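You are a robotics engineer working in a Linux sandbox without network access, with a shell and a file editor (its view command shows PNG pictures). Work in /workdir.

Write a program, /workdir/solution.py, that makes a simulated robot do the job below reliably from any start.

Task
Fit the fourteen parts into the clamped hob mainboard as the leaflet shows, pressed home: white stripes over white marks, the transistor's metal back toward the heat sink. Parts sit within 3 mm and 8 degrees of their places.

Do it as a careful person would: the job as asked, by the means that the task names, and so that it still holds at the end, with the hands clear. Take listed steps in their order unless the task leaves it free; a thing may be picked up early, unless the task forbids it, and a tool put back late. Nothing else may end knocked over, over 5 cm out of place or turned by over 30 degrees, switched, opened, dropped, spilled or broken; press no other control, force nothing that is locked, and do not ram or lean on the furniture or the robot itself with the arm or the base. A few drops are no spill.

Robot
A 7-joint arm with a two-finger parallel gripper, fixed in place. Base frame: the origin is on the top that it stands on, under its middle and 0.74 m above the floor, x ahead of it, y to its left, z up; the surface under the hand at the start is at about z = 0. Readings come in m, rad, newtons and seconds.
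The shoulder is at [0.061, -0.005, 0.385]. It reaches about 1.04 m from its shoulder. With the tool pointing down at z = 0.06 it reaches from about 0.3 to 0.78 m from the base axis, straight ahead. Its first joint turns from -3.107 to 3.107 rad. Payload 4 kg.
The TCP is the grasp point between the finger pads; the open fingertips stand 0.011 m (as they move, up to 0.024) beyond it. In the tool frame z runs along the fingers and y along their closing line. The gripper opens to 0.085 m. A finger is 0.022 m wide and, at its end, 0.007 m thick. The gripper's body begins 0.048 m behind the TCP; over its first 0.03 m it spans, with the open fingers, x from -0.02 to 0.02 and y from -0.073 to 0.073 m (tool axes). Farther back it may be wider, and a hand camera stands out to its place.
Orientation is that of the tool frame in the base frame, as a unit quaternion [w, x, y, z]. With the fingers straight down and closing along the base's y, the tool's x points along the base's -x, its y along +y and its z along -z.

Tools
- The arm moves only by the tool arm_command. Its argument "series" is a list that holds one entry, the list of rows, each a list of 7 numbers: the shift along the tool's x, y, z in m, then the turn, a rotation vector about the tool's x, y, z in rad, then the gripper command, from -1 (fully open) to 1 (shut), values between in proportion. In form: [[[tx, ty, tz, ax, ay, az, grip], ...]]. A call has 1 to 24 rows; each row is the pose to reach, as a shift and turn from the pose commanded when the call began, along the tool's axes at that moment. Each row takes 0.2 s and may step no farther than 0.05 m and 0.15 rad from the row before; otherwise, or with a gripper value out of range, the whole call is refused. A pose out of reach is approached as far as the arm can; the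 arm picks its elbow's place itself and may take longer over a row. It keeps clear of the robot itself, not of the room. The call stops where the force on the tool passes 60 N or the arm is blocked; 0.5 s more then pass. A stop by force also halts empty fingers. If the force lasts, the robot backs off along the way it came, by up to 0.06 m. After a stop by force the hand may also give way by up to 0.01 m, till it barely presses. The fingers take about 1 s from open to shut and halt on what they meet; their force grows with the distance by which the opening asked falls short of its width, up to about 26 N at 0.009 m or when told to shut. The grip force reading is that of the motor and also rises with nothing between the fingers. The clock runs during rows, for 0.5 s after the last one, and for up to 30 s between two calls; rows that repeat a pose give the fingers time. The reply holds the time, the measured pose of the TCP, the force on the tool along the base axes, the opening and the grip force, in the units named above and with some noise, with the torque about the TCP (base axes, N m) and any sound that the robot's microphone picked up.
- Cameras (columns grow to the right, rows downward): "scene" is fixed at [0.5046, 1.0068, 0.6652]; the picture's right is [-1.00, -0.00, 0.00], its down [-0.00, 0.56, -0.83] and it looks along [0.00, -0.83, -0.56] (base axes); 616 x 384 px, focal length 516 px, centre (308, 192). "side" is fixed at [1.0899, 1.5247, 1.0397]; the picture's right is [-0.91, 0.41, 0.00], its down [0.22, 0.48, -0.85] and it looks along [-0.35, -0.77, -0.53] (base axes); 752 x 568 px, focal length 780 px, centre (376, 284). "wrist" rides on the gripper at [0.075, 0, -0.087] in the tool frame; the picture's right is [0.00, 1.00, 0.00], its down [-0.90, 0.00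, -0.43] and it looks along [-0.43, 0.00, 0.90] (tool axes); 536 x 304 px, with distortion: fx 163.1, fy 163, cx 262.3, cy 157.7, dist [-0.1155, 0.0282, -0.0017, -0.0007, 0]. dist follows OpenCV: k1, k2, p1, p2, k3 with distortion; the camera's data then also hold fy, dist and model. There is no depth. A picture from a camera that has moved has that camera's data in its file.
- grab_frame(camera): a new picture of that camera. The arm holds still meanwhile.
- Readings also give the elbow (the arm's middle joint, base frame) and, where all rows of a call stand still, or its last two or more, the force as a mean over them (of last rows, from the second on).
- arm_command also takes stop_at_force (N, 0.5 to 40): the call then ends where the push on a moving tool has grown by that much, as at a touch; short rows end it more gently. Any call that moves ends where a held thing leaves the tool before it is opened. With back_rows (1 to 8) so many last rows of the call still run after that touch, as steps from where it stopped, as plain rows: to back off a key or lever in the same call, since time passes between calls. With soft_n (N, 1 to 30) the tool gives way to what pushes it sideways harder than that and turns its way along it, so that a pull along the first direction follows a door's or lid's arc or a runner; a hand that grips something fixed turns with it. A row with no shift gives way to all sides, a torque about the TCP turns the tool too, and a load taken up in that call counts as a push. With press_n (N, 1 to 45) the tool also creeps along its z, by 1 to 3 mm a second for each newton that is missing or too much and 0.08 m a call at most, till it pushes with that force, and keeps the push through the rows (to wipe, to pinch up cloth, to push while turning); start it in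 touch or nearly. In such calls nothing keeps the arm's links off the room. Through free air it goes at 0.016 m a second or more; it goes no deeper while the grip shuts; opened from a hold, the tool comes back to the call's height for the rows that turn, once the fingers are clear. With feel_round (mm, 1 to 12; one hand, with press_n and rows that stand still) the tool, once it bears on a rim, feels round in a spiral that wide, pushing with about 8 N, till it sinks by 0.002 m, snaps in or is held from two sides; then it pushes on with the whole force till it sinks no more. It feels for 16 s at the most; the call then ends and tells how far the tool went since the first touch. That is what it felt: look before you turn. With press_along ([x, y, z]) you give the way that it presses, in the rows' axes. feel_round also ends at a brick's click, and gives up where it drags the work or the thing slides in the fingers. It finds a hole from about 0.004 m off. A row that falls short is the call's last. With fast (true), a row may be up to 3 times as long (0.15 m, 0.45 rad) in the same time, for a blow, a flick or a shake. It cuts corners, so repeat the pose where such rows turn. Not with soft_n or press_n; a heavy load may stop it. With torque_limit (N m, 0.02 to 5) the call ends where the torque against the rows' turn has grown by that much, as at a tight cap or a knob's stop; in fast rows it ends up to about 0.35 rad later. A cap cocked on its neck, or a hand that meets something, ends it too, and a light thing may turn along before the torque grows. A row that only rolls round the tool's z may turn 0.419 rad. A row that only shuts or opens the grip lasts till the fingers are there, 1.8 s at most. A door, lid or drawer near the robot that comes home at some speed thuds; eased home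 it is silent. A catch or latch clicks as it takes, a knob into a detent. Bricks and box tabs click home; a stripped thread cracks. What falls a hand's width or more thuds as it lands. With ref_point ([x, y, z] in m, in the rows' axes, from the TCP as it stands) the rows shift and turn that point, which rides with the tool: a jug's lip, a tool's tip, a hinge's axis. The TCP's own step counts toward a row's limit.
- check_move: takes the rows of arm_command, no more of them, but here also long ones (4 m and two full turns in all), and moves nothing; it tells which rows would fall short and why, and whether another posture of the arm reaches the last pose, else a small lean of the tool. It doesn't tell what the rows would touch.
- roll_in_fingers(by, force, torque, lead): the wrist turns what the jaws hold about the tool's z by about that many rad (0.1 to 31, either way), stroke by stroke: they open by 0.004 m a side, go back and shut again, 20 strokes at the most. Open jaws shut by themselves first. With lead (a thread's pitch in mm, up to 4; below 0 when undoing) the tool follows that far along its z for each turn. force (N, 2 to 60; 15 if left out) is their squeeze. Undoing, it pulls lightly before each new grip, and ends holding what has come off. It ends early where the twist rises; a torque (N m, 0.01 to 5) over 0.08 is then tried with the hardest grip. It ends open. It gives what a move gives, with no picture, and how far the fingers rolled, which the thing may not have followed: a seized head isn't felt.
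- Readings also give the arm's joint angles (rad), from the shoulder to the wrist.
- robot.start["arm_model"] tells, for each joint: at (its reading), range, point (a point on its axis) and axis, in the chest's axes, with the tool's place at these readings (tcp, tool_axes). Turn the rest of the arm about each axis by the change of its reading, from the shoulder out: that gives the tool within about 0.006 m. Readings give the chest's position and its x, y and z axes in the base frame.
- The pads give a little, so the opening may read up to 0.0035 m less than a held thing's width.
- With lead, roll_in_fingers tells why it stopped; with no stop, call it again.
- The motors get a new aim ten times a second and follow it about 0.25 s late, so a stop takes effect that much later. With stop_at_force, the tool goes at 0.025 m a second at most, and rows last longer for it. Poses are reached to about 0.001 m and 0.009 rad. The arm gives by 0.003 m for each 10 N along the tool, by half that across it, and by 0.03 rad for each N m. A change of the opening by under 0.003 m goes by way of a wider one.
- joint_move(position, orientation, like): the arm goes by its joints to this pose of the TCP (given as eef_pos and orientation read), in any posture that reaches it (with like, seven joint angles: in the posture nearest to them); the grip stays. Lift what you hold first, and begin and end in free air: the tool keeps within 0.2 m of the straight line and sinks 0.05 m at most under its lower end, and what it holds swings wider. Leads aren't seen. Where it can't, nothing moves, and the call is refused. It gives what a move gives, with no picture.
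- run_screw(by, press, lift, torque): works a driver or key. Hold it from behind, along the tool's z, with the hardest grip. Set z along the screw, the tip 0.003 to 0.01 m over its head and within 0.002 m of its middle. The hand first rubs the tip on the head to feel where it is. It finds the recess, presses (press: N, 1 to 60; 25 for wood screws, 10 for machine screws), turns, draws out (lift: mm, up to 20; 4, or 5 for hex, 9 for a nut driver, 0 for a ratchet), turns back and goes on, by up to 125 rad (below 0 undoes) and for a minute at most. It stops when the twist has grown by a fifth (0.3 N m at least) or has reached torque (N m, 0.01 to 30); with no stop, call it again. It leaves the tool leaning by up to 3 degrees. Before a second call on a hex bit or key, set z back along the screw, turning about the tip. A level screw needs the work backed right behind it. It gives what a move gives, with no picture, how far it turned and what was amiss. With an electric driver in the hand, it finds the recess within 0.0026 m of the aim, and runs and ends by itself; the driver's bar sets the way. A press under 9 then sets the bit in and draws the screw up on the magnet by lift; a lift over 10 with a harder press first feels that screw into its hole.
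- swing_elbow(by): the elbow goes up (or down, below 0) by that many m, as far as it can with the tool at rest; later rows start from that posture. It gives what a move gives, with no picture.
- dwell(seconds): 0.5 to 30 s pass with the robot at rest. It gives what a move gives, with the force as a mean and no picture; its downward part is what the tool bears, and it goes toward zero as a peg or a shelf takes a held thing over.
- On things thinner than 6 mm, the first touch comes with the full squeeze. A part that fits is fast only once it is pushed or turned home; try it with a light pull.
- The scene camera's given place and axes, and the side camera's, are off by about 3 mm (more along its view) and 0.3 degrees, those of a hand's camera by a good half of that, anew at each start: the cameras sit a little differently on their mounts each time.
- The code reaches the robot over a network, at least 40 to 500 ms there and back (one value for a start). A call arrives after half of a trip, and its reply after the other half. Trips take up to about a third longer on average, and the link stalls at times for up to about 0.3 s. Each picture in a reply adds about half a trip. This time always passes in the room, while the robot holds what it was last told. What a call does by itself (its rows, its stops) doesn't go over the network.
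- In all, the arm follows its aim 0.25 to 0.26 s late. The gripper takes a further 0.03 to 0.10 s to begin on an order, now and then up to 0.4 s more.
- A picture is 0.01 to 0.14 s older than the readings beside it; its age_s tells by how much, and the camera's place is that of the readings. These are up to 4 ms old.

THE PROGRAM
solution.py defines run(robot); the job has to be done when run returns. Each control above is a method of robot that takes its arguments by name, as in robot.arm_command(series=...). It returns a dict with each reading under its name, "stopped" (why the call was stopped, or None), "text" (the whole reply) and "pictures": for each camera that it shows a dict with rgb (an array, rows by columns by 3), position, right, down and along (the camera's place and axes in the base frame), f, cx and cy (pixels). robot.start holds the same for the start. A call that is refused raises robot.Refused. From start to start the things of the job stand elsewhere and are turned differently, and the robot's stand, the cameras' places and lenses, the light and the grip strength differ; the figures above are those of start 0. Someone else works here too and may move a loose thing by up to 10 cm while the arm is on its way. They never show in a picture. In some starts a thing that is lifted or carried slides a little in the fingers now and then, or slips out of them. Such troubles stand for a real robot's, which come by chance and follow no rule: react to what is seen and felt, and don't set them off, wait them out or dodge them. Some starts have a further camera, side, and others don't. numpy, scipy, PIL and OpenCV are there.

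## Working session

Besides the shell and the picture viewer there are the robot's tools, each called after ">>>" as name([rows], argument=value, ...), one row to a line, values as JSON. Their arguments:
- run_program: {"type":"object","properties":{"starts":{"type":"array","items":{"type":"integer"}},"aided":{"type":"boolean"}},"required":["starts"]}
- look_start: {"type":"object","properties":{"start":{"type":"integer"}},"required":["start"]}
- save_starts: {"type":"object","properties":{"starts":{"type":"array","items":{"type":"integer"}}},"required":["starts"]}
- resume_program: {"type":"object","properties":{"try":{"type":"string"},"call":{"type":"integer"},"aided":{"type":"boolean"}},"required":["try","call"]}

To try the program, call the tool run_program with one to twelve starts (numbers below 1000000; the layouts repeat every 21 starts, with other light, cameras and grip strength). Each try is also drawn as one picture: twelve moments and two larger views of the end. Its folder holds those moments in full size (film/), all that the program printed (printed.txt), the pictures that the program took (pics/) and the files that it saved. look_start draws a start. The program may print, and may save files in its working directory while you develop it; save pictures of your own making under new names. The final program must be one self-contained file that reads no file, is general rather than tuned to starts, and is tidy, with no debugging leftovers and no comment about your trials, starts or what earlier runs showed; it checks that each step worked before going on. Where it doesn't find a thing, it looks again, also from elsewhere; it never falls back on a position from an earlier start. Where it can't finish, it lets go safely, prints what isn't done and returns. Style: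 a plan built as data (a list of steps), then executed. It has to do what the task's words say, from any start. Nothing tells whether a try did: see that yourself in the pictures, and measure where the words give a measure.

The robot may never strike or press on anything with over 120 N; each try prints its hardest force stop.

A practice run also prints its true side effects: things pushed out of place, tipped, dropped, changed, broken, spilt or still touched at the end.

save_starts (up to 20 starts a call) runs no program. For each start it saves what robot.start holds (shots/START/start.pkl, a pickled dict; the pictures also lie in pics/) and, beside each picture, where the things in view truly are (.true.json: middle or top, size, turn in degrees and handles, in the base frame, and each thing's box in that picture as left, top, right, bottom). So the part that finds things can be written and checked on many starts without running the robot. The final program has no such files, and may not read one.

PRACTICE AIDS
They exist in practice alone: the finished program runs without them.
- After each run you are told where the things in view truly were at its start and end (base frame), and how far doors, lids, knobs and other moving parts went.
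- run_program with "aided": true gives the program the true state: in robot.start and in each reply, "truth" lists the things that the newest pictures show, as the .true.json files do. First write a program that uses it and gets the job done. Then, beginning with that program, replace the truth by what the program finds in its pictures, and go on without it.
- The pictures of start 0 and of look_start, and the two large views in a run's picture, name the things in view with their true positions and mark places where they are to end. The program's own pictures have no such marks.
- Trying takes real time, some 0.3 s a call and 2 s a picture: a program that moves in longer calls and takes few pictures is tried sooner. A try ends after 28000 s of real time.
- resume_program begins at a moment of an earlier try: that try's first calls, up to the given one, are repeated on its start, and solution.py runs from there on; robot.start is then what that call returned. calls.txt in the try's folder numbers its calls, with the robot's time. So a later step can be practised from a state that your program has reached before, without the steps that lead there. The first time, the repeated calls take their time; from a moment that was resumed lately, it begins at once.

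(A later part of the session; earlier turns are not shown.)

>>> run_program(starts=[0,4,12,18], aided=true)

```text
start 0: the program ran to its end; ended at 1151 s after 687 calls; force stops 0; side effects: none; picture: runs/007_start0/film.png
truly, at the start (base frame, m): heat sink middle [0.75, 0.443, 0.019], turned -2.0 degrees; power transistor middle [0.759, 0.297, 0.022], turned -135.0 degrees; rectifier module middle [0.315, -0.071, 0.021], turned -117.0 degrees; ring choke middle [0.38, 0.096, 0.008], turned 129.0 degrees; black film capacitor middle [0.691, 0.064, 0.009], turned -149.0 degrees; control card middle [0.35, -0.112, 0.025], turned -117.0 degrees; grey film capacitor middle [0.552, 0.288, 0.01], turned 153.0 degrees; small transformer middle [0.611, -0.029, 0.014], turned -173.0 degrees; ceramic fuse middle [0.352, -0.276, 0.003], turned 44.0 degrees; yellow film capacitor middle [0.75, 0.113, 0.007], turned 43.0 degrees; white relay middle [0.461, -0.117, 0.008], turned -28.0 degrees; blue can capacitor middle [0.654, -0.007, 0.007], turned 160.0 degrees; purple can capacitor middle [0.642, 0.364, 0.006], turned 105.0 degrees; buzzer middle [0.525, -0.108, 0.01], turned 159.0 degrees; leaflet middle [0.728, -0.115, 0.133], turned -134.0 degrees; pink parts block middle [0.313, -0.076, 0.012], turned -117.0 degrees
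truly, at the end (base frame, m): heat sink middle [0.752, 0.478, 0.018], turned -11.0 degrees; power transistor middle [0.613, 0.111, 0.028], turned -135.0 degrees; rectifier module middle [0.58, 0.078, 0.027], turned -135.0 degrees; ring choke middle [0.552, 0.023, 0.035], turned 45.0 degrees; black film capacitor middle [0.512, -0.017, 0.031], turned 45.0 degrees; control card middle [0.576, 0.115, 0.031], turned -135.0 degrees; grey film capacitor middle [0.525, 0.055, 0.032], turned 45.0 degrees; small transformer middle [0.484, 0.014, 0.028], turned -135.0 degrees; ceramic fuse middle [0.567, 0.157, 0.032], turned 45.0 degrees; yellow film capacitor middle [0.533, 0.123, 0.029], turned -135.0 degrees; white relay middle [0.506, 0.096, 0.025], turned 45.0 degrees; blue can capacitor middle [0.483, 0.073, 0.03], turned -135.0 degrees; purple can capacitor middle [0.464, 0.054, 0.028], turned -135.0 degrees; buzzer middle [0.443, 0.033, 0.024], turned -135.0 degrees; pink parts block middle [0.312, -0.075, 0.012], turned -117.0 degrees; pink parts block middle [0.715, 0.254, 0.007], turned -135.0 degrees
 F [-0.  -1.6  9.9] w 0.0146 |  []
1139.5   press16 [-0.3 -1.1 -0.8] F [-0.8 -2.  16.9] w 0.0146 |  []
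1141.6   press25 [-0.5 -0.7 -1.2] F [ 0.5 -1.3 23.5] w 0.0146 |  []
time: 1141.6 ; eef_pos: [0.47, 0.087, 0.0503] ; orientation: [0.135, 0.862, -0.36, 0.33] ; force: [-1.3, 0.6, 23.5] ; mean force: [-1.11, 0.93, 23.11] ; wrist_torque: [-0.3, -0.23, 0.0] ; width: 0.0146 ; grasp_force: 25.7 ; joint angles: [1.279, 1.236, 0.777, 2.154, 0.36, -0.009, -2.07] ; elbow: [0.1812, 0.3807, 0.5174] ; joints allow a turn about the tool's z of: [2.793, -6.283] ; chest position: [-0.0002, 0.0001, 0.3848] ; chest axes: [[1.0, 0.0, 0.0004], [0.0, 1.0, 0.0001], [-0.0004, -0.0001, 1.0]]
1143.4   ease [-0.4 -0.2 -0.8] F [-1.6  2.   2.8] w 0.0146 |  []
1144.6   ease [-0.6 -0.2 -0.7] F [-1.8  2.3  0.2] w 0.0146 |  []
1145.9   pull [-0.3  0.2 -0.7] F [-1.4  4.2 -4.3] w 0.0146 |  []
1147.2   back [-0.3  0.1 -0.8] F [-0.3  1.5  4.3] w 0.0146 |  []
1150.7   RESULT blue can [ 0.3 -0.1  0.2] yaw -360 tilt 0



............................................................................................................................................................................................................................................................................................................................................................................................................................................................................................................................................................................................................................................................................................................................................................................................................................................................................................................................................................................................................................................................................................................................................................................................................................................................................................................................................................................................................................................................................................................................................................

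start 4: the program ran to its end; ended at 815 s after 595 calls; force stops 0; side effects: none; picture: runs/007_start4/film.png
truly, at the start (base frame, m): heat sink middle [0.462, -0.403, 0.019], turned 10.0 degrees; power transistor middle [0.525, -0.275, 0.022], turned -176.0 degrees; rectifier module middle [0.001, -0.231, 0.021], turned 177.0 degrees; ring choke middle [0.286, -0.101, 0.008], turned -146.0 degrees; black film capacitor middle [0.331, -0.393, 0.009], turned 42.0 degrees; control card middle [-0.021, -0.28, 0.025], turned 177.0 degrees; grey film capacitor middle [0.423, -0.073, 0.01], turned 46.0 degrees; small transformer middle [0.354, -0.067, 0.014], turned 100.0 degrees; ceramic fuse middle [0.089, -0.358, 0.003], turned 78.0 degrees; yellow film capacitor middle [0.173, -0.381, 0.007], turned -46.0 degrees; white relay middle [0.07, -0.331, 0.008], turned 5.0 degrees; blue can capacitor middle [-0.135, -0.336, 0.007], turned -120.0 degrees; purple can capacitor middle [0.598, -0.375, 0.006], turned 143.0 degrees; buzzer middle [-0.185, -0.179, 0.01], turned 144.0 degrees; pink parts block middle [0.463, -0.28, 0.007], turned -176.0 degrees; leaflet middle [0.23, -0.538, 0.133], turned 180.0 degrees
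truly, at the end (base frame, m): heat sink middle [0.447, -0.414, 0.014], turned 17.0 degrees; power transistor middle [0.312, -0.305, 0.028], turned 180.0 degrees; rectifier module middle [0.266, -0.305, 0.027], turned 180.0 degrees; ring choke middle [0.283, -0.1, 0.008], turned -146.0 degrees; black film capacitor middle [0.15, -0.324, 0.031], turned 0.0 degrees; control card middle [0.288, -0.276, 0.031], turned 180.0 degrees; grey film capacitor middle [0.21, -0.282, 0.033], turned 180.0 degrees; small transformer middle [0.152, -0.282, 0.028], turned 0.0 degrees; ceramic fuse middle [0.312, -0.24, 0.032], turned 180.0 degrees; yellow film capacitor middle [0.17, -0.383, 0.007], turned -47.0 degrees; white relay middle [0.069, -0.332, 0.009], turned 5.0 degrees; blue can capacitor middle [0.194, -0.24, 0.03], turned -180.0 degrees; purple can capacitor middle [0.166, -0.24, 0.028], turned -180.0 degrees; buzzer middle [0.136, -0.24, 0.025], turned 180.0 degrees; pink parts block middle [-0.004, -0.231, 0.012], turned 177.0 degrees; leaflet middle [0.229, -0.54, 0.133], turned 179.0 degrees
4.4] w 0.015 |  []
 805.2   press10 [-0.8  0.6 -1.6] F [ 1.  -0.2  7.3] w 0.015 |  ['heard:snap']
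 807.0   press16 [-0.8  0.7 -1.8] F [ 1.2 -1.5 16.3] w 0.015 |  []
 808.8   press25 [-0.9  0.9 -2. ] F [ 2.6 -0.7 25.4] w 0.015 |  []
time: 808.8 ; eef_pos: [0.1943, -0.2598, 0.0504] ; orientation: [-0.245, 0.662, 0.663, 0.249] ; force: [-2.6, 0.7, 25.4] ; mean force: [-2.28, 1.25, 23.36] ; wrist_torque: [0.4, 0.08, 0.08] ; width: 0.015 ; grasp_force: 40.0 ; joint angles: [-1.859, 1.426, -0.998, 1.677, 0.744, 1.286, 2.143] ; elbow: [-0.0643, -0.3959, 0.4491] ; joints allow a turn about the tool's z of: [6.283, -1.222] ; chest position: [-0.0002, 0.0002, 0.3849] ; chest axes: [[1.0, 0.0, 0.0002], [0.0, 1.0, -0.0002], [-0.0002, 0.0002, 1.0]]
 810.0   ease [-0.7  0.4 -1.6] F [-2.6 -2.   0.3] w 0.015 |  []
 811.0   pull [-0.6  0.3 -1.5] F [-1.7 -1.6 -4.2] w 0.015 |  []
 812.0   back [-0.7  0.4 -1.5] F [-0.8 -1.1  3. ] w 0.015 |  []
 814.8   RESULT blue can [-0.6  0.1 -0.5] yaw -360 tilt 0



...........................................................................................................................................................................................................................................................................................................................................................................................................................................................................................................................................................................................................................................................................................................................................................................................................................................................................................................................................................................................................................................................................................................................................................................................................................................................................................................................................................................................................................................................................................................................................................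.

start 12: the program ran to its end; ended at 820 s after 507 calls; force stops 0; side effects: none; picture: runs/007_start12/film.png
truly, at the start (base frame, m): heat sink middle [0.546, -0.07, 0.019], turned -129.0 degrees; power transistor middle [0.597, -0.327, 0.022], turned 180.0 degrees; rectifier module middle [-0.017, -0.287, 0.021], turned -163.0 degrees; ring choke middle [0.379, -0.451, 0.008], turned 68.0 degrees; black film capacitor middle [0.038, -0.562, 0.009], turned 23.0 degrees; control card middle [-0.021, -0.34, 0.025], turned -163.0 degrees; grey film capacitor middle [0.66, -0.388, 0.01], turned 80.0 degrees; small transformer middle [0.553, -0.452, 0.014], turned -70.0 degrees; ceramic fuse middle [0.041, -0.469, 0.003], turned -175.0 degrees; yellow film capacitor middle [0.251, -0.427, 0.007], turned 54.0 degrees; white relay middle [0.104, -0.37, 0.008], turned 113.0 degrees; blue can capacitor middle [0.33, -0.235, 0.007], turned -156.0 degrees; purple can capacitor middle [0.449, -0.176, 0.006], turned -75.0 degrees; buzzer middle [0.138, -0.469, 0.01], turned 180.0 degrees; leaflet middle [0.304, -0.595, 0.133], turned -179.0 degrees; pink parts block middle [0.535, -0.327, 0.007], turned 180.0 degrees
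truly, at the end (base frame, m): heat sink middle [0.575, -0.001, 0.04], turned 147.0 degrees; power transistor middle [0.362, -0.355, 0.028], turned 180.0 degrees; rectifier module middle [0.316, -0.355, 0.028], turned 180.0 degrees; ring choke middle [0.381, -0.453, 0.008], turned 68.0 degrees; black film capacitor middle [0.2, -0.374, 0.033], turned 180.0 degrees; control card middle [0.338, -0.326, 0.031], turned 180.0 degrees; grey film capacitor middle [0.26, -0.332, 0.033], turned 180.0 degrees; small transformer middle [0.202, -0.333, 0.028], turned 180.0 degrees; ceramic fuse middle [0.362, -0.29, 0.031], turned 180.0 degrees; yellow film capacitor middle [0.253, -0.429, 0.007], turned 54.0 degrees; white relay middle [0.276, -0.29, 0.027], turned 0.0 degrees; blue can capacitor middle [0.33, -0.235, 0.007], turned -156.0 degrees; purple can capacitor middle [0.213, -0.286, 0.026], turned 178.0 degrees; buzzer middle [0.187, -0.29, 0.025], turned 180.0 degrees; pink parts block middle [0.535, -0.327, 0.007], turned -180.0 degrees; pink parts block middle [-0.021, -0.288, 0.012], turned -163.0 degrees
  pull [1.8 6.3 0.2] F [-0.1  0.2  0.6] w 0.012 |  []
 798.6   back [ 1.5  4.9 -1.4] F [ 0.3 -2.2  5.2] w 0.012 |  []
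 802.0   RESULT purple can [ 3.2 -4.1 -1.5] yaw -2 tilt 90
 802.0 ===== blue can
GO 37 True [-1.56  1.17 -0.56  1.48  0.29  1.29  2.59] [-0.71  0.88  0.    2.   -0.    0.56 -0.  ] [-0.58  0.9   0.22  2.01 -0.29  0.57  0.29] [0.008  0.0092]
 812.2   go failed time: 812.2
eef_pos: [0.2931, -0.2101, 0.0476]
orientation: [-0.049, 0.926, -0.348, -0.14]
force: [-1.2, 0.2, 0.0]
wrist_torque: [0.02, 0.03, 0.0]
width: 0.0167
grasp_force: 0.0
joint angles: [-0.578,
 815.8   jump True
GO 8 True [-0.7   0.54  0.02  1.95 -0.01  0.95  0.02] [-0.71  0.88  0.    2.   -0.    0.56 -0.  ] [-0.7   0.88  0.02  1.99 -0.03  0.57  0.03] [0.0013 0.0018]
 819.5   side scores 110.0 64.66666666666666
 819.5   direct None 0.04 {'name': 'blue can capacitor', 'centre': [0.33, -0.235, 0.007], 'size': [0.015, 0.015, 0.031], 'yaw': -156.0, 'tilt': 90, 'foot_top_z': [0.0, 0.015]}
 819.5   no staging



............................................................................................................................................................................................................................................................................................................................................................................................................................................................................................................................................................................................................................................................................................................................................................................................................................................................................................................................................................................................................................................................................................................................................................................................................................................................................................................................................................................................................................................................................................................................................................

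start 18: the program ran to its end; ended at 865 s after 495 calls; force stops 0; side effects: none; picture: runs/007_start18/film.png
truly, at the start (base frame, m): heat sink middle [0.653, -0.304, 0.019], turned -163.0 degrees; power transistor middle [0.585, -0.186, 0.022], turned -154.0 degrees; rectifier module middle [0.047, -0.215, 0.021], turned -178.0 degrees; ring choke middle [0.444, -0.141, 0.008], turned -147.0 degrees; black film capacitor middle [-0.168, -0.214, 0.009], turned 129.0 degrees; control card middle [0.029, -0.265, 0.025], turned -178.0 degrees; grey film capacitor middle [0.637, -0.149, 0.01], turned -86.0 degrees; small transformer middle [0.535, -0.469, 0.014], turned 142.0 degrees; ceramic fuse middle [0.262, -0.397, 0.003], turned -76.0 degrees; yellow film capacitor middle [0.387, -0.403, 0.007], turned 79.0 degrees; white relay middle [0.046, -0.413, 0.008], turned -134.0 degrees; blue can capacitor middle [-0.041, -0.419, 0.007], turned -154.0 degrees; purple can capacitor middle [0.518, -0.381, 0.006], turned -51.0 degrees; buzzer middle [-0.063, -0.373, 0.01], turned 19.0 degrees; leaflet middle [0.287, -0.541, 0.133], turned -179.0 degrees; pink parts block middle [0.042, -0.215, 0.012], turned -178.0 degrees
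truly, at the end (base frame, m): heat sink middle [0.361, -0.327, 0.037], turned -180.0 degrees; power transistor middle [0.362, -0.305, 0.029], turned 180.0 degrees; rectifier module middle [0.316, -0.305, 0.027], turned 180.0 degrees; ring choke middle [0.36, -0.102, 0.008], turned -138.0 degrees; black film capacitor middle [0.199, -0.322, 0.037], turned 180.0 degrees; control card middle [0.338, -0.276, 0.031], turned 180.0 degrees; grey film capacitor middle [0.257, -0.283, 0.038], turned -180.0 degrees; small transformer middle [0.202, -0.282, 0.028], turned 0.0 degrees; ceramic fuse middle [0.362, -0.24, 0.032], turned 180.0 degrees; yellow film capacitor middle [0.314, -0.24, 0.029], turned 180.0 degrees; white relay middle [0.048, -0.416, 0.008], turned -134.0 degrees; blue can capacitor middle [0.244, -0.24, 0.03], turned 180.0 degrees; purple can capacitor middle [0.438, -0.093, 0.006], turned -171.0 degrees; buzzer middle [0.187, -0.24, 0.025], turned 180.0 degrees; pink parts block middle [0.042, -0.215, 0.012], turned -178.0 degrees; leaflet middle [0.287, -0.541, 0.133], turned -179.0 degrees
1.3 -4.5] F [-0.6  0.3  0.4] w 0.0147 |  ['heard:snap']
time: 856.6 ; eef_pos: [0.244, -0.2593, 0.0503] ; orientation: [-0.246, 0.66, 0.665, 0.247] ; force: [0.6, -0.3, 0.4] ; mean force: [-0.52, 0.0, 8.81] ; wrist_torque: [0.01, 0.01, 0.0] ; width: 0.0147 ; grasp_force: 39.9 ; joint angles: [-0.853, 1.175, 0.55, 1.658, -0.716, 1.295, -2.894] ; elbow: [0.3112, -0.2971, 0.5438] ; joints allow a turn about the tool's z of: [0.524, -6.283] ; the tool went since the first touch: [0.0002, -0.0004, -0.0035] ; chest position: [-0.0001, 0.0001, 0.3849] ; chest axes: [[1.0, 0.0, 0.0], [0.0, 1.0, 0.0], [0.0, 0.0, 1.0]] ; heard: snap ; stopped in row 3: it sank and bears again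, or is held from two sides; the commanded pose is now the measured one
 858.4   ease [-0.2  1.3 -4.6] F [-0.6 -1.   1.2] w 0.0147 |  []
 859.7   pull [-0.2  1.1 -4. ] F [-0.4  0.8 -5.6] w 0.0147 |  []
 861.0   back [-0.2  1.2 -3.9] F [ 0.3 -0.1  2.4] w 0.0147 |  []
 864.3   RESULT blue can [-0.3  0.4 -4.3] yaw 0 tilt 1



............................................................................................................................................................................................................................................................................................................................................................................................................................................................................................................................................................................................................................................................................................................................................................................................................................................................................................................................................................................................................................................................................................................................................................................................................................................................................................................................................................................................................................................................................................................................................................
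```

```bash
cd /workdir; grep -vE "^GO|^time:|^(eef|orient|force|wrist|width|grasp|joint)" runs/007_start0/printed.txt | cut -c1-150 | head -230
```

```text
MODE 1
   0.0   check failed [ 0.127  0.557  0.782  1.405 -0.393  1.339 -2.473] [ 0.1835  0.5861 -0.      1.6643 -0.      0.8913  0.0002] would fall short: r
  11.1   jump True
  32.7   check failed [-0.276  1.03  -0.677  1.557  0.798  0.845  2.075] [ 0.2408  0.8414  0.      1.7307 -0.      0.5695 -1.5571] would fall short: r
  48.0   jump True
   view 31 [-0.0631 -0.1418] [0.1067 0.1704]
   view 32 [0.0895 0.2233] [0.0895 0.2233]
   view 32 [-0.0447 -0.1683] [0.082  0.1683]
   view 31 [-0.0043  0.0593] [0.1265 0.0747]
board [0.5384 0.069  0.0203 3.9295] [ 0.0026  0.0021  0.0007  0.0007  0.0007 -0.0009]
  51.5 ===== heat sink
  60.5   direct None 0.29 {'name': 'heat sink', 'centre': [0.75, 0.443, 0.019], 'size': [0.08, 0.028, 0.038], 'yaw': -2.0, 'tilt': 0, 'foot_top_z': [0
  60.5   stage to [0.4603 0.2032 0.006 ]
  82.9   at grasp True [0.413  0.2446 2.4257] [-0.4  2.2  6.4]
  84.9   shut 0.0 0.028 21.1 [0.6 0.1 0. ] [-0.687  -2.9554 -3.5743]
  88.0   no staging
  88.0 ===== transistor
  97.7   direct (np.float64(11.69), np.float64(3.96), np.float64(0.005), 15, array([0.0038, 0.    , 0.0284])) 0.22 {'name': 'power transistor', 'centr
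 107.5   at grasp True [-0.5323  0.5677 -0.5438] [ 0.9 -0.8 -0.8]
 109.1   shut 0.005 0.005 23.8 [-0.6  0.   0.3] [-0.5323  0.5677 -0.4438]
 110.8   lifted True 0.005 None
 119.9   above [-0.3 -0.3  8.2] F [ 0.1 -1.3 -0.3] w 0.005 |  []
 122.1   touch [-0.1  0.3  7.1] F [-0.1  0.4  0.2] w 0.005 |  []
 125.1   press6 [-0.2  0.5  3.2] F [ 2.  -1.3  6. ] w 0.005 |  []
 127.2   press10 [ 0.1  0.2 -0.2] F [ 2.4 -0.9  8.8] w 0.005 |  ['heard:snap']
 129.3   press16 [-0.   0.3 -0.3] F [ 4.9 -2.9 16.8] w 0.005 |  []
 131.4   press25 [-0.   0.3 -0.4] F [ 8.8 -5.  23.7] w 0.005 |  []
 133.2   ease [ 0.1  0.2 -0.3] F [ 2.3 -1.1  8.5] w 0.005 |  []
 134.4   ease [-0.   0.3 -0.3] F [1.7 0.1 2. ] w 0.005 |  []
 135.7   ease [-0.   0.3 -0.2] F [ 0.8 -0.4 -0.6] w 0.005 |  []
 136.9   pull [ 0.1  0.2 -0.2] F [-1.8  0.6 -3.8] w 0.005 |  []
 138.2   back [-0.   0.3 -0.1] F [ 1.6 -0.9  1.4] w 0.005 |  []
 141.8   RESULT transistor [-0.4  0.3  0.2] yaw -360 tilt 0
 141.8 ===== rectifier
 147.5   go failed time: 147.5
 151.0   jump True
 154.8   direct (np.float64(11.07), np.float64(4.05), np.float64(0.005), -15, array([-0.0039,  0.    ,  0.0283])) 0.18 {'name': 'rectifier module', 'c
 166.2   at grasp True [-0.2514  0.6626  0.4386] [ 0.3 -0.1 -0.6]
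 168.2   shut 0.0048 0.005 22.8 [ 1.5 -0.3  0.6] [-0.1514  0.6626  0.4386]
 169.9   lifted True 0.0048 None
 180.3   above [-0.3 -0.2  8.8] F [ 0.2 -0.6 -0.2] w 0.0048 |  []
 182.9   touch [-0.4 -0.2  5.2] F [-0.6 -0.1  1. ] w 0.0048 |  []
 186.0   press6 [-0.9 -0.2  3.2] F [-0.9 -1.1  4.6] w 0.0048 |  []
 188.0   press10 [-0.9 -0.  -0.2] F [ 2.3 -1.6 10.5] w 0.0048 |  ['heard:snap']
 190.1   press16 [-1.   0.  -0.2] F [ 1.8 -2.9 15.8] w 0.0048 |  []
 192.2   press25 [-1.   0.1 -0.3] F [ 4.9 -4.3 25.3] w 0.0048 |  []
 194.0   ease [-1.   0.  -0.2] F [-0.9 -0.8  6.3] w 0.0048 |  []
 195.3   ease [-1.   0.  -0.2] F [-0.5  1.1  2.8] w 0.0048 |  []
 196.6   ease [-0.8  0.  -0.1] F [-2.2  1.2 -0.9] w 0.0048 |  []
 197.9   pull [-0.7  0.   0.1] F [-2.7  0.6 -3.5] w 0.0048 |  []
 199.3   back [-0.8 -0.   0.1] F [-2.1  1.   2.2] w 0.0048 |  []
 202.6   RESULT rectifier [ 0.3  0.2 -0.3] yaw -360 tilt 1
 202.6 ===== black capacitor
 206.7   go failed time: 206.7
 209.8   jump True
 213.7   side scores 63.00000000000001 76.0
 213.7   direct None 0.35 {'name': 'black film capacitor', 'centre': [0.691, 0.064, 0.009], 'size': [0.036, 0.017, 0.034], 'yaw': -149.0, 'tilt': 90, 
 213.7   stage to [0.4321 0.1748 0.0085]
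 226.8   at grasp True [0.2451 0.6285 1.465 ] [ 0.6  0.2 -1. ]
 228.4   shut 0.0284 0.028 25.6 [-0.4  0.4  0.7] [-0.4549  0.0285  0.565 ]
 230.2   lifted True 0.0284 None
 238.5   down stopped in row 5: the force on the tool changed by as much as was asked; the commanded pose now lies on the row's line, as far along as 
 246.6   side scores 2.333333333333332 45.16666666666667
 246.6   direct (np.float64(9.25), np.float64(3.39), np.float64(0.036000000000000004), -50, array([0.    , 0.016 , 0.0268])) 0.19 {'name': 'black film
 256.8   at grasp True [-0.2513  0.2235 -0.0906] [-0.7 -0.2  0.4]
 258.5   shut 0.0359 0.036000000000000004 25.6 [0.2 0.  0.5] [0.6487 0.0235 0.2094]
 260.2   lifted True 0.0359 None
 275.9   above [0.9 0.3 8.9] F [-0.3 -0.3  0.3] w 0.0359 |  []
 277.9   touch [0.4 0.3 7.9] F [-0.7 -0.8 -0.5] w 0.0359 |  []
 281.1   press6 [0.3 0.3 5.9] F [-0.2 -2.6  5. ] w 0.0359 |  []
 283.9   feel [-0.1 -0.   0.8] F [-0.6 -0.1  0.1] w 0.0359 |  ['heard:snap']
 285.9   press10 [-0.1 -0.2  0.7] F [ 0.2 -1.5 10. ] w 0.0359 |  []
 288.1   press16 [-0.1 -0.2  0.5] F [ 1.1 -3.2 16.9] w 0.0359 |  []
 290.2   press25 [-0.1 -0.4  0.3] F [ 2.6 -6.2 26.3] w 0.0359 |  []
 292.0   ease [-0.1  0.   0.6] F [-0.8  1.3  1. ] w 0.0359 |  []
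 293.3   pull [-0.1  0.1  0.8] F [-0.9  1.5 -4.9] w 0.0359 |  []
 294.5   back [-0.1 -0.   1. ] F [ 0.2 -1.8  3.1] w 0.0359 |  []
 297.9   RESULT black capacitor [-0.4 -0.  -0.3] yaw -180 tilt 0
 297.9 ===== ring choke
 303.5   go failed time: 303.5
 306.8   jump True
 310.9   side scores 89.66666666666666 94.16666666666666
 310.9   direct (np.float64(8.86), np.float64(2.68), np.float64(0.033), -50, array([0.    , 0.0166, 0.0316])) 0.08 {'name': 'ring choke', 'centre': [0
 319.4   at grasp True [-0.1632  0.2836 -0.193 ] [0.6 0.3 0.3]
 321.1   shut 0.0326 0.033 25.8 [ 0.8 -0.3  1.2] [-0.0632  0.1836  0.907 ]
 322.7   lifted True 0.0326 None
 336.2   above [-0.3 -0.1  9.4] F [ 0.8 -0.  -0.4] w 0.0326 |  []
 339.1   touch [-0.4 -0.1  5. ] F [-0.8  0.1 -1. ] w 0.0326 |  []
 342.1   press6 [-0.6 -0.3  3.6] F [ 0.8 -1.9  5. ] w 0.0326 |  []
 344.2   press10 [-0.4  0.   0.3] F [-0.1 -3.6 10. ] w 0.0326 |  ['heard:snap']
 346.3   press16 [-0.4  0.   0.2] F [ 1.4 -4.2 15.1] w 0.0326 |  []
 348.4   press25 [-0.7 -0.1 -0.2] F [ 1.8 -5.4 23.8] w 0.0326 |  []
 350.2   ease [-0.7  0.4  0.1] F [-0.2  0.4  3.6] w 0.0326 |  []
 351.5   ease [-0.7  0.4  0.1] F [-2.   1.6  1.5] w 0.0326 |  []
 352.7   ease [-0.7  0.4  0.1] F [-2.6  2.3  0.4] w 0.0326 |  []
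 354.0   pull [-0.6  0.5  0.2] F [-3.2  3.8 -3.4] w 0.0326 |  []
 355.3   back [-0.6  0.3  0.1] F [-0.6  2.   1.6] w 0.0326 |  []
 358.7   RESULT ring choke [-1.   0.1 -0.3] yaw -180 tilt 0
 358.7 ===== transformer
 365.7   go failed time: 365.7
 370.6   jump True
 374.5   direct (np.float64(12.22), np.float64(4.22), np.float64(0.019), 0, array([0.    , 0.    , 0.0261])) 0.7 {'name': 'small transformer', 'centre
 384.6   at grasp True [ 0.3    -0.3     0.9073] [0.3 0.4 0. ]
 386.3   shut 0.0186 0.019 25.9 [0.4 0.2 0.1] [ 0.3    -0.3     0.9073]
 388.0   lifted True 0.0186 None
 396.4   above [ 0.1 -0.   9.4] F [-0.1 -0.3 -1.1] w 0.0186 |  []
 399.2   touch [ 0.1 -0.   5.4] F [-0.4  0.  -0.5] w 0.0186 |  []
 402.2   press6 [ 0.1 -0.1  3.4] F [ 1.5 -0.1  5.7] w 0.0186 |  []
 404.3   press10 [ 0.  -0.4  0.3] F [ 0.6 -1.3  9.5] w 0.0186 |  ['heard:snap']
 406.6   press16 [ 0.  -0.2  0.3] F [ 3.2 -2.6 15.8] w 0.0186 |  []
 408.7   press25 [ 0.  -0.2  0.2] F [ 4.9 -3.4 24.3] w 0.0186 |  []
 410.6   ease [ 0.  -0.2  0.3] F [0.8 0.4 3.4] w 0.0186 |  []
 411.9   ease [ 0.1 -0.2  0.3] F [0.1 0.2 0.3] w 0.0186 |  []
 413.1   pull [ 0.1 -0.2  0.4] F [-1.2  1.1 -5.9] w 0.0186 |  []
 414.5   back [ 0.1 -0.2  0.6] F [0.5 0.1 3. ] w 0.0186 |  []
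 417.9   RESULT transformer [-0.6  0.3  0.2] yaw -360 tilt 0
 417.9 ===== grey capacitor
 422.8   go failed time: 422.8
 425.9   jump True
 429.9   side scores 99.16666666666667 137.66666666666666
 429.9   direct None 0.02 {'name': 'grey film capacitor', 'centre': [0.552, 0.288, 0.01], 'size': [0.032, 0.019, 0.036], 'yaw': 153.0, 'tilt': 90, 'fo
 429.9   stage to [0.4603 0.2032 0.0095]
 441.1   at grasp True [-0.07   0.245  0.085] [ 1.   0.4 -0.4]
 442.8   shut 0.0321 0.032 25.7 [-0.8 -0.9  0.5] [0.23  0.745 0.385]
 444.4   lifted True 0.0321 None
 454.6   down stopped in row 5: the force on the tool changed by as much as was asked; the commanded pose now lies on the row's line, as far along as 
 464.5   side scores 125.33333333333334 20.833333333333343
 464.5   direct None 0.23 {'name': 'grey film capacitor', 'centre': [0.449, 0.209, 0.01], 'size': [0.032, 0.019, 0.036], 'yaw': -117.0, 'tilt': 90, 'f
 464.5   stage to [0.4603 0.2032 0.0095]
 478.2   at grasp True [-0.891 -0.246 -0.715] [0.6 0.  0.5]
 479.9   shut 0.0321 0.032 25.6 [0.3 0.  0.3] [-0.691 -0.246 -0.415]
 481.7   lifted True 0.0321 None
 494.9   down stopped in row 5: the force on the tool changed by as much as was asked; the commanded pose now lies on the row's line, as far along as 
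 504.8   side scores 188.33333333333331 4.333333333333357
 504.8   direct (np.float64(9.65), np.float64(3.5), np.float64(0.032), -50, array([ 0.    , -0.0152,  0.0269])) 0.19 {'name': 'grey film capacitor', '
 517.9   at grasp True [-0.1094  0.1281 -0.1207] [ 0.3 -0.3  0.4]
 519.4   shut 0.0318 0.032 25.5 [-0.3 -0.6  0.8] [-0.2094  0.1281  0.0793]
 521.1   lifted True 0.0318 None
 534.7   above [0.1 0.3 8.7] F [ 0.1  1.  -0.1] w 0.0318 |  []
 537.4   touch [ 0.6 -0.4  5.6] F [ 0.4 -1.3  0.8] w 0.0318 |  []
 540.4   press6 [-0.4 -0.5  3.3] F [ 0.7 -1.6  5. ] w 0.0318 |  []
 542.6   press10 [-0.4 -0.2 -0.2] F [ 1.7 -2.7  9.8] w 0.0318 |  ['heard:snap']
 544.6   press16 [-0.3 -0.1 -0.3] F [ 3.3 -3.  15.3] w 0.0318 |  []
 546.7   press25 [-0.4 -0.  -0.3] F [ 4.1 -2.1 23. ] w 0.0318 |  []
 548.6   ease [-0.3 -0.3 -0.2] F [ 0.1 -1.8  6.9] w 0.0318 |  []
 549.9   ease [-0.4 -0.3 -0.2] F [-0.7 -1.4  2.9] w 0.0318 |  []
 551.1   ease [-0.3 -0.4 -0.1] F [-2.1 -1.6  0.8] w 0.0318 |  []
 552.5   pull [-0.3 -0.5  0. ] F [-2.6 -2.  -3.7] w 0.0318 |  []
 553.7   back [-0.3 -0.4  0. ] F [-1.1 -1.7  2.7] w 0.0318 |  []
 556.9   RESULT grey capacitor [-0.6  0.4 -0.3] yaw -180 tilt 0
 556.9 ===== control card
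 566.7   go failed time: 566.7
 570.9   jump True
 574.5   direct (np.float64(11.69), np.float64(4.25), np.float64(0.004), 0, array([0.    , 0.    , 0.0261])) 0.3 {'name': 'control card', 'centre': [0
 586.9   at grasp True [-0.5     0.1    -0.3634] [ 0.4  1.1 -0.1]
 588.6   shut 0.0061 0.004 24.1 [ 0.  -0.7  0.8] [-0.4     0.      0.7366]
 590.2   lifted True 0.0061 None
 600.7   above [-0.8  1.4 11.3] F [-0.2  3.2 12.2] w 0.0032 |  []
 602.7   touch [-0.8  1.2 11.7] F [ 0.4 -0.2  1.9] w 0.0032 |  []
 605.8   press6 [-1.   1.4 11.5] F [ 1.2 -1.1  6. ] w 0.0032 |  []
 611.8   feel [-0.4 -1.1  6.3] F [-0.4  0.8 -1.8] w 0.0032 |  ['heard:snap']
 613.9   press10 [-0.4 -0.9  5.8] F [ 3.  -2.2 10.4] w 0.0032 |  []
 616.0   press16 [-0.4 -1.2  5.7] F [ 5.9 -3.7 16.9] w 0.0032 |  []
 618.0   press25 [-0.5 -1.1  5.6] F [ 7.5 -5.7 24.2] w 0.0032 |  []
 619.8   ease [-0.4 -1.2  5.7] F [ 2.4 -1.6  7.8] w 0.0032 |  []
 621.1   ease [-0.4 -1.2  5.8] F [ 0.9 -1.2  3.7] w 0.0032 |  []
 622.3   ease [-0.4 -1.3  5.9] F [ 0.6 -0.8 -2.1] w 0.0032 |  []
 623.6   pull [-0.4 -1.3  6. ] F [ 0.3  1.8 -6.5] w 0.0032 |  []
 624.9   back [-0.4 -1.3  6. ] F [2.4 0.7 0.9] w 0.0032 |  []
 628.2   RESULT control card [-1.1  0.2 -0.3] yaw -360 tilt 1
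 628.2 ===== relay
 633.5   go failed time: 633.5
 636.7   jump True
 640.7   side scores 29.833333333333314 252.83333333333334
 640.7   direct (np.float64(8.98), np.float64(2.78), np.float64(0.019), -50, array([0.    , 0.0177, 0.0276])) 0.15 {'name': 'white relay', 'centre': [
 653.2   at grasp True [ 0.1878 -0.0872 -0.3121] [-0.6 -0.7  0.2]
 654.9   shut 0.019 0.019 25.9 [-0.3  0.3  0.5] [ 0.0878 -0.1872 -0.3121]
 656.6   lifted True 0.019 None
 670.2   above [-0.2 -0.2  9.8] F [-0.4  0.5  0.7] w 0.019 |  []
 673.0   touch [-0.4 -0.3  5.5] F [0.9 0.7 0.2] w 0.019 |  []
 676.0   press6 [-0.3 -0.3  3.6] F [ 0.5 -1.9  5.9] w 0.019 |  []
 678.1   press10 [-0.3 -0.5  0.2] F [-0.3 -3.   9. ] w 0.019 |  ['heard:snap']
 680.2   press16 [-0.3 -0.5  0.1] F [ 1.6 -3.9 16.1] w 0.019 |  []
 682.3   press25 [-0.4 -0.8 -0.1] F [ 3.1 -5.2 25. ] w 0.019 |  []
 684.1   ease [-0.4 -0.3  0.2] F [-1.3 -1.1  3. ] w 0.019 |  []
 685.3   ease [-0.4 -0.3  0.3] F [-1.1 -1.3 -2.9] w 0.019 |  []
 686.6   pull [-0.3 -0.1  0.8] F [-2.  -1.6 -5.1] w 0.019 |  []
 688.0   back [-0.4 -0.2  0.7] F [-0.8 -2.3  0.9] w 0.019 |  []
 691.1   RESULT relay [-0.3  0.  -0.3] yaw -180 tilt 0
 691.1 ===== yellow capacitor
 697.3   go failed time: 697.3
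 701.0   jump True
 704.8   side scores 51.833333333333314 224.83333333333334
 704.8   direct None 0.02 {'name': 'yellow film capacitor', 'centre': [0.75, 0.113, 0.007], 'size': [0.027, 0.013, 0.028], 'yaw': 43.0, 'tilt': 90, 'f
 704.8   stage to [0.4885 0.2316 0.0065]
 719.7   at grasp True [0.072  0.0254 0.2963] [-0.3 -0.7  0.1]
 721.4   shut 0.0271 0.027 25.5 [-0.2 -0.2 -0.1] [0.072  0.0254 0.1963]
 723.0   lifted True 0.0271 None
 735.5   down stopped in row 4: the force on the tool changed by as much as was asked; the commanded pose now lies on the row's line, as far along as 
 743.0   side scores 26.33333333333332 262.8333333333333
 743.0   direct (np.float64(8.76), np.float64(2.67), np.float64(0.027), -50, array([0.    , 0.0184, 0.0299])) 0.15 {'name': 'yellow film capacitor', '
 757.9   at grasp True [ 0.0122 -0.1935  0.4573] [ 0.1  1.3 -0.2]
 759.6   shut 0.0269 0.027 25.3 [-0.1 -0.8 -0.3] [0.2122 0.8065 0.5573]
 761.3   lifted True 0.0269 None
 776.3   above [-0.7 -0.2  8.9] F [0.6 1.3 0.2] w 0.0269 |  []
 779.1   touch [-0.3  0.3  4.9] F [-1.  -1.1  0.1] w 0.0269 |  []
 782.2   press6 [-1.   0.2  2.6] F [ 1.3 -0.1  5.6] w 0.0269 |  []
 784.3   press10 [-0.7  0.3 -0.7] F [ 2.6 -1.5  8.9] w 0.0269 |  ['heard:snap']
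 786.4   press16 [-0.8  0.5 -0.9] F [ 4.3 -2.5 16.5] w 0.0269 |  []
 788.5   press25 [-0.8  0.8 -1.1] F [ 6.9 -4.  24.7] w 0.0269 |  []
 790.4   ease [-0.8  0.2 -0.7] F [ 2.3 -1.6  5.7] w 0.0269 |  []
 791.6   ease [-0.7  0.1 -0.6] F [ 0.9 -0.8  3. ] w 0.0269 |  []
 792.9   ease [-0.7 -0.  -0.5] F [-0.4 -0.6 -2.4] w 0.0269 |  []
 794.1   pull [-0.8  0.1  0. ] F [ 0.1  1.5 -5. ] w 0.0269 |  []
 795.4   back [-0.8  0.3  0. ] F [ 2.3 -0.   2.3] w 0.0269 |  []
 798.8   RESULT yellow capacitor [-0.4  0.1  0.7] yaw -360 tilt 1
 798.8 ===== fuse
 798.8   check failed [ 0.302  1.33   0.838  1.117  2.037 -1.751 -0.201] [-0.7572  0.9317 -0.      1.8343 -0.      0.6755 -0.    ] would fall short: r
 814.2   jump True
 817.9   direct (np.float64(5.09), np.float64(4.09), np.float64(0.0063), 0, array([0.   , 0.   , 0.026])) 0.05 {'name': 'ceramic fuse', 'centre': [0.3
 828.0   at grasp True [-0.3     0.1     0.0681] [-0.2 -0.4 -0.1]
 829.6   shut 0.0064 0.0063 24.5 [0.6 0.3 0.1] [-0.2     0.1     0.0681]
 831.3   lifted True 0.0064 None
 841.8   above [ 0.1 -0.3  9.1] F [0.5 0.8 0.3] w 0.0064 |  []
 844.3   touch [0.9 0.2 6.3] F [-0.1 -0.8  1.3] w 0.0064 |  []
 847.3   press6 [0.6 0.3 6.2] F [ 2.1 -2.1  4.2] w 0.0064 |  []
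 849.4   press10 [0.5 0.3 6.2] F [ 4.  -2.6  9.1] w 0.0064 |  []
 851.5   press16 [0.5 0.3 6.1] F [ 6.2 -2.8 16.8] w 0.0064 |  []
 853.5   press25 [0.5 0.3 6.1] F [ 8.1 -4.9 24. ] w 0.0064 |  []
 855.3   ease [0.5 0.2 6.2] F [ 2.2 -0.9  5.6] w 0.0064 |  []
```

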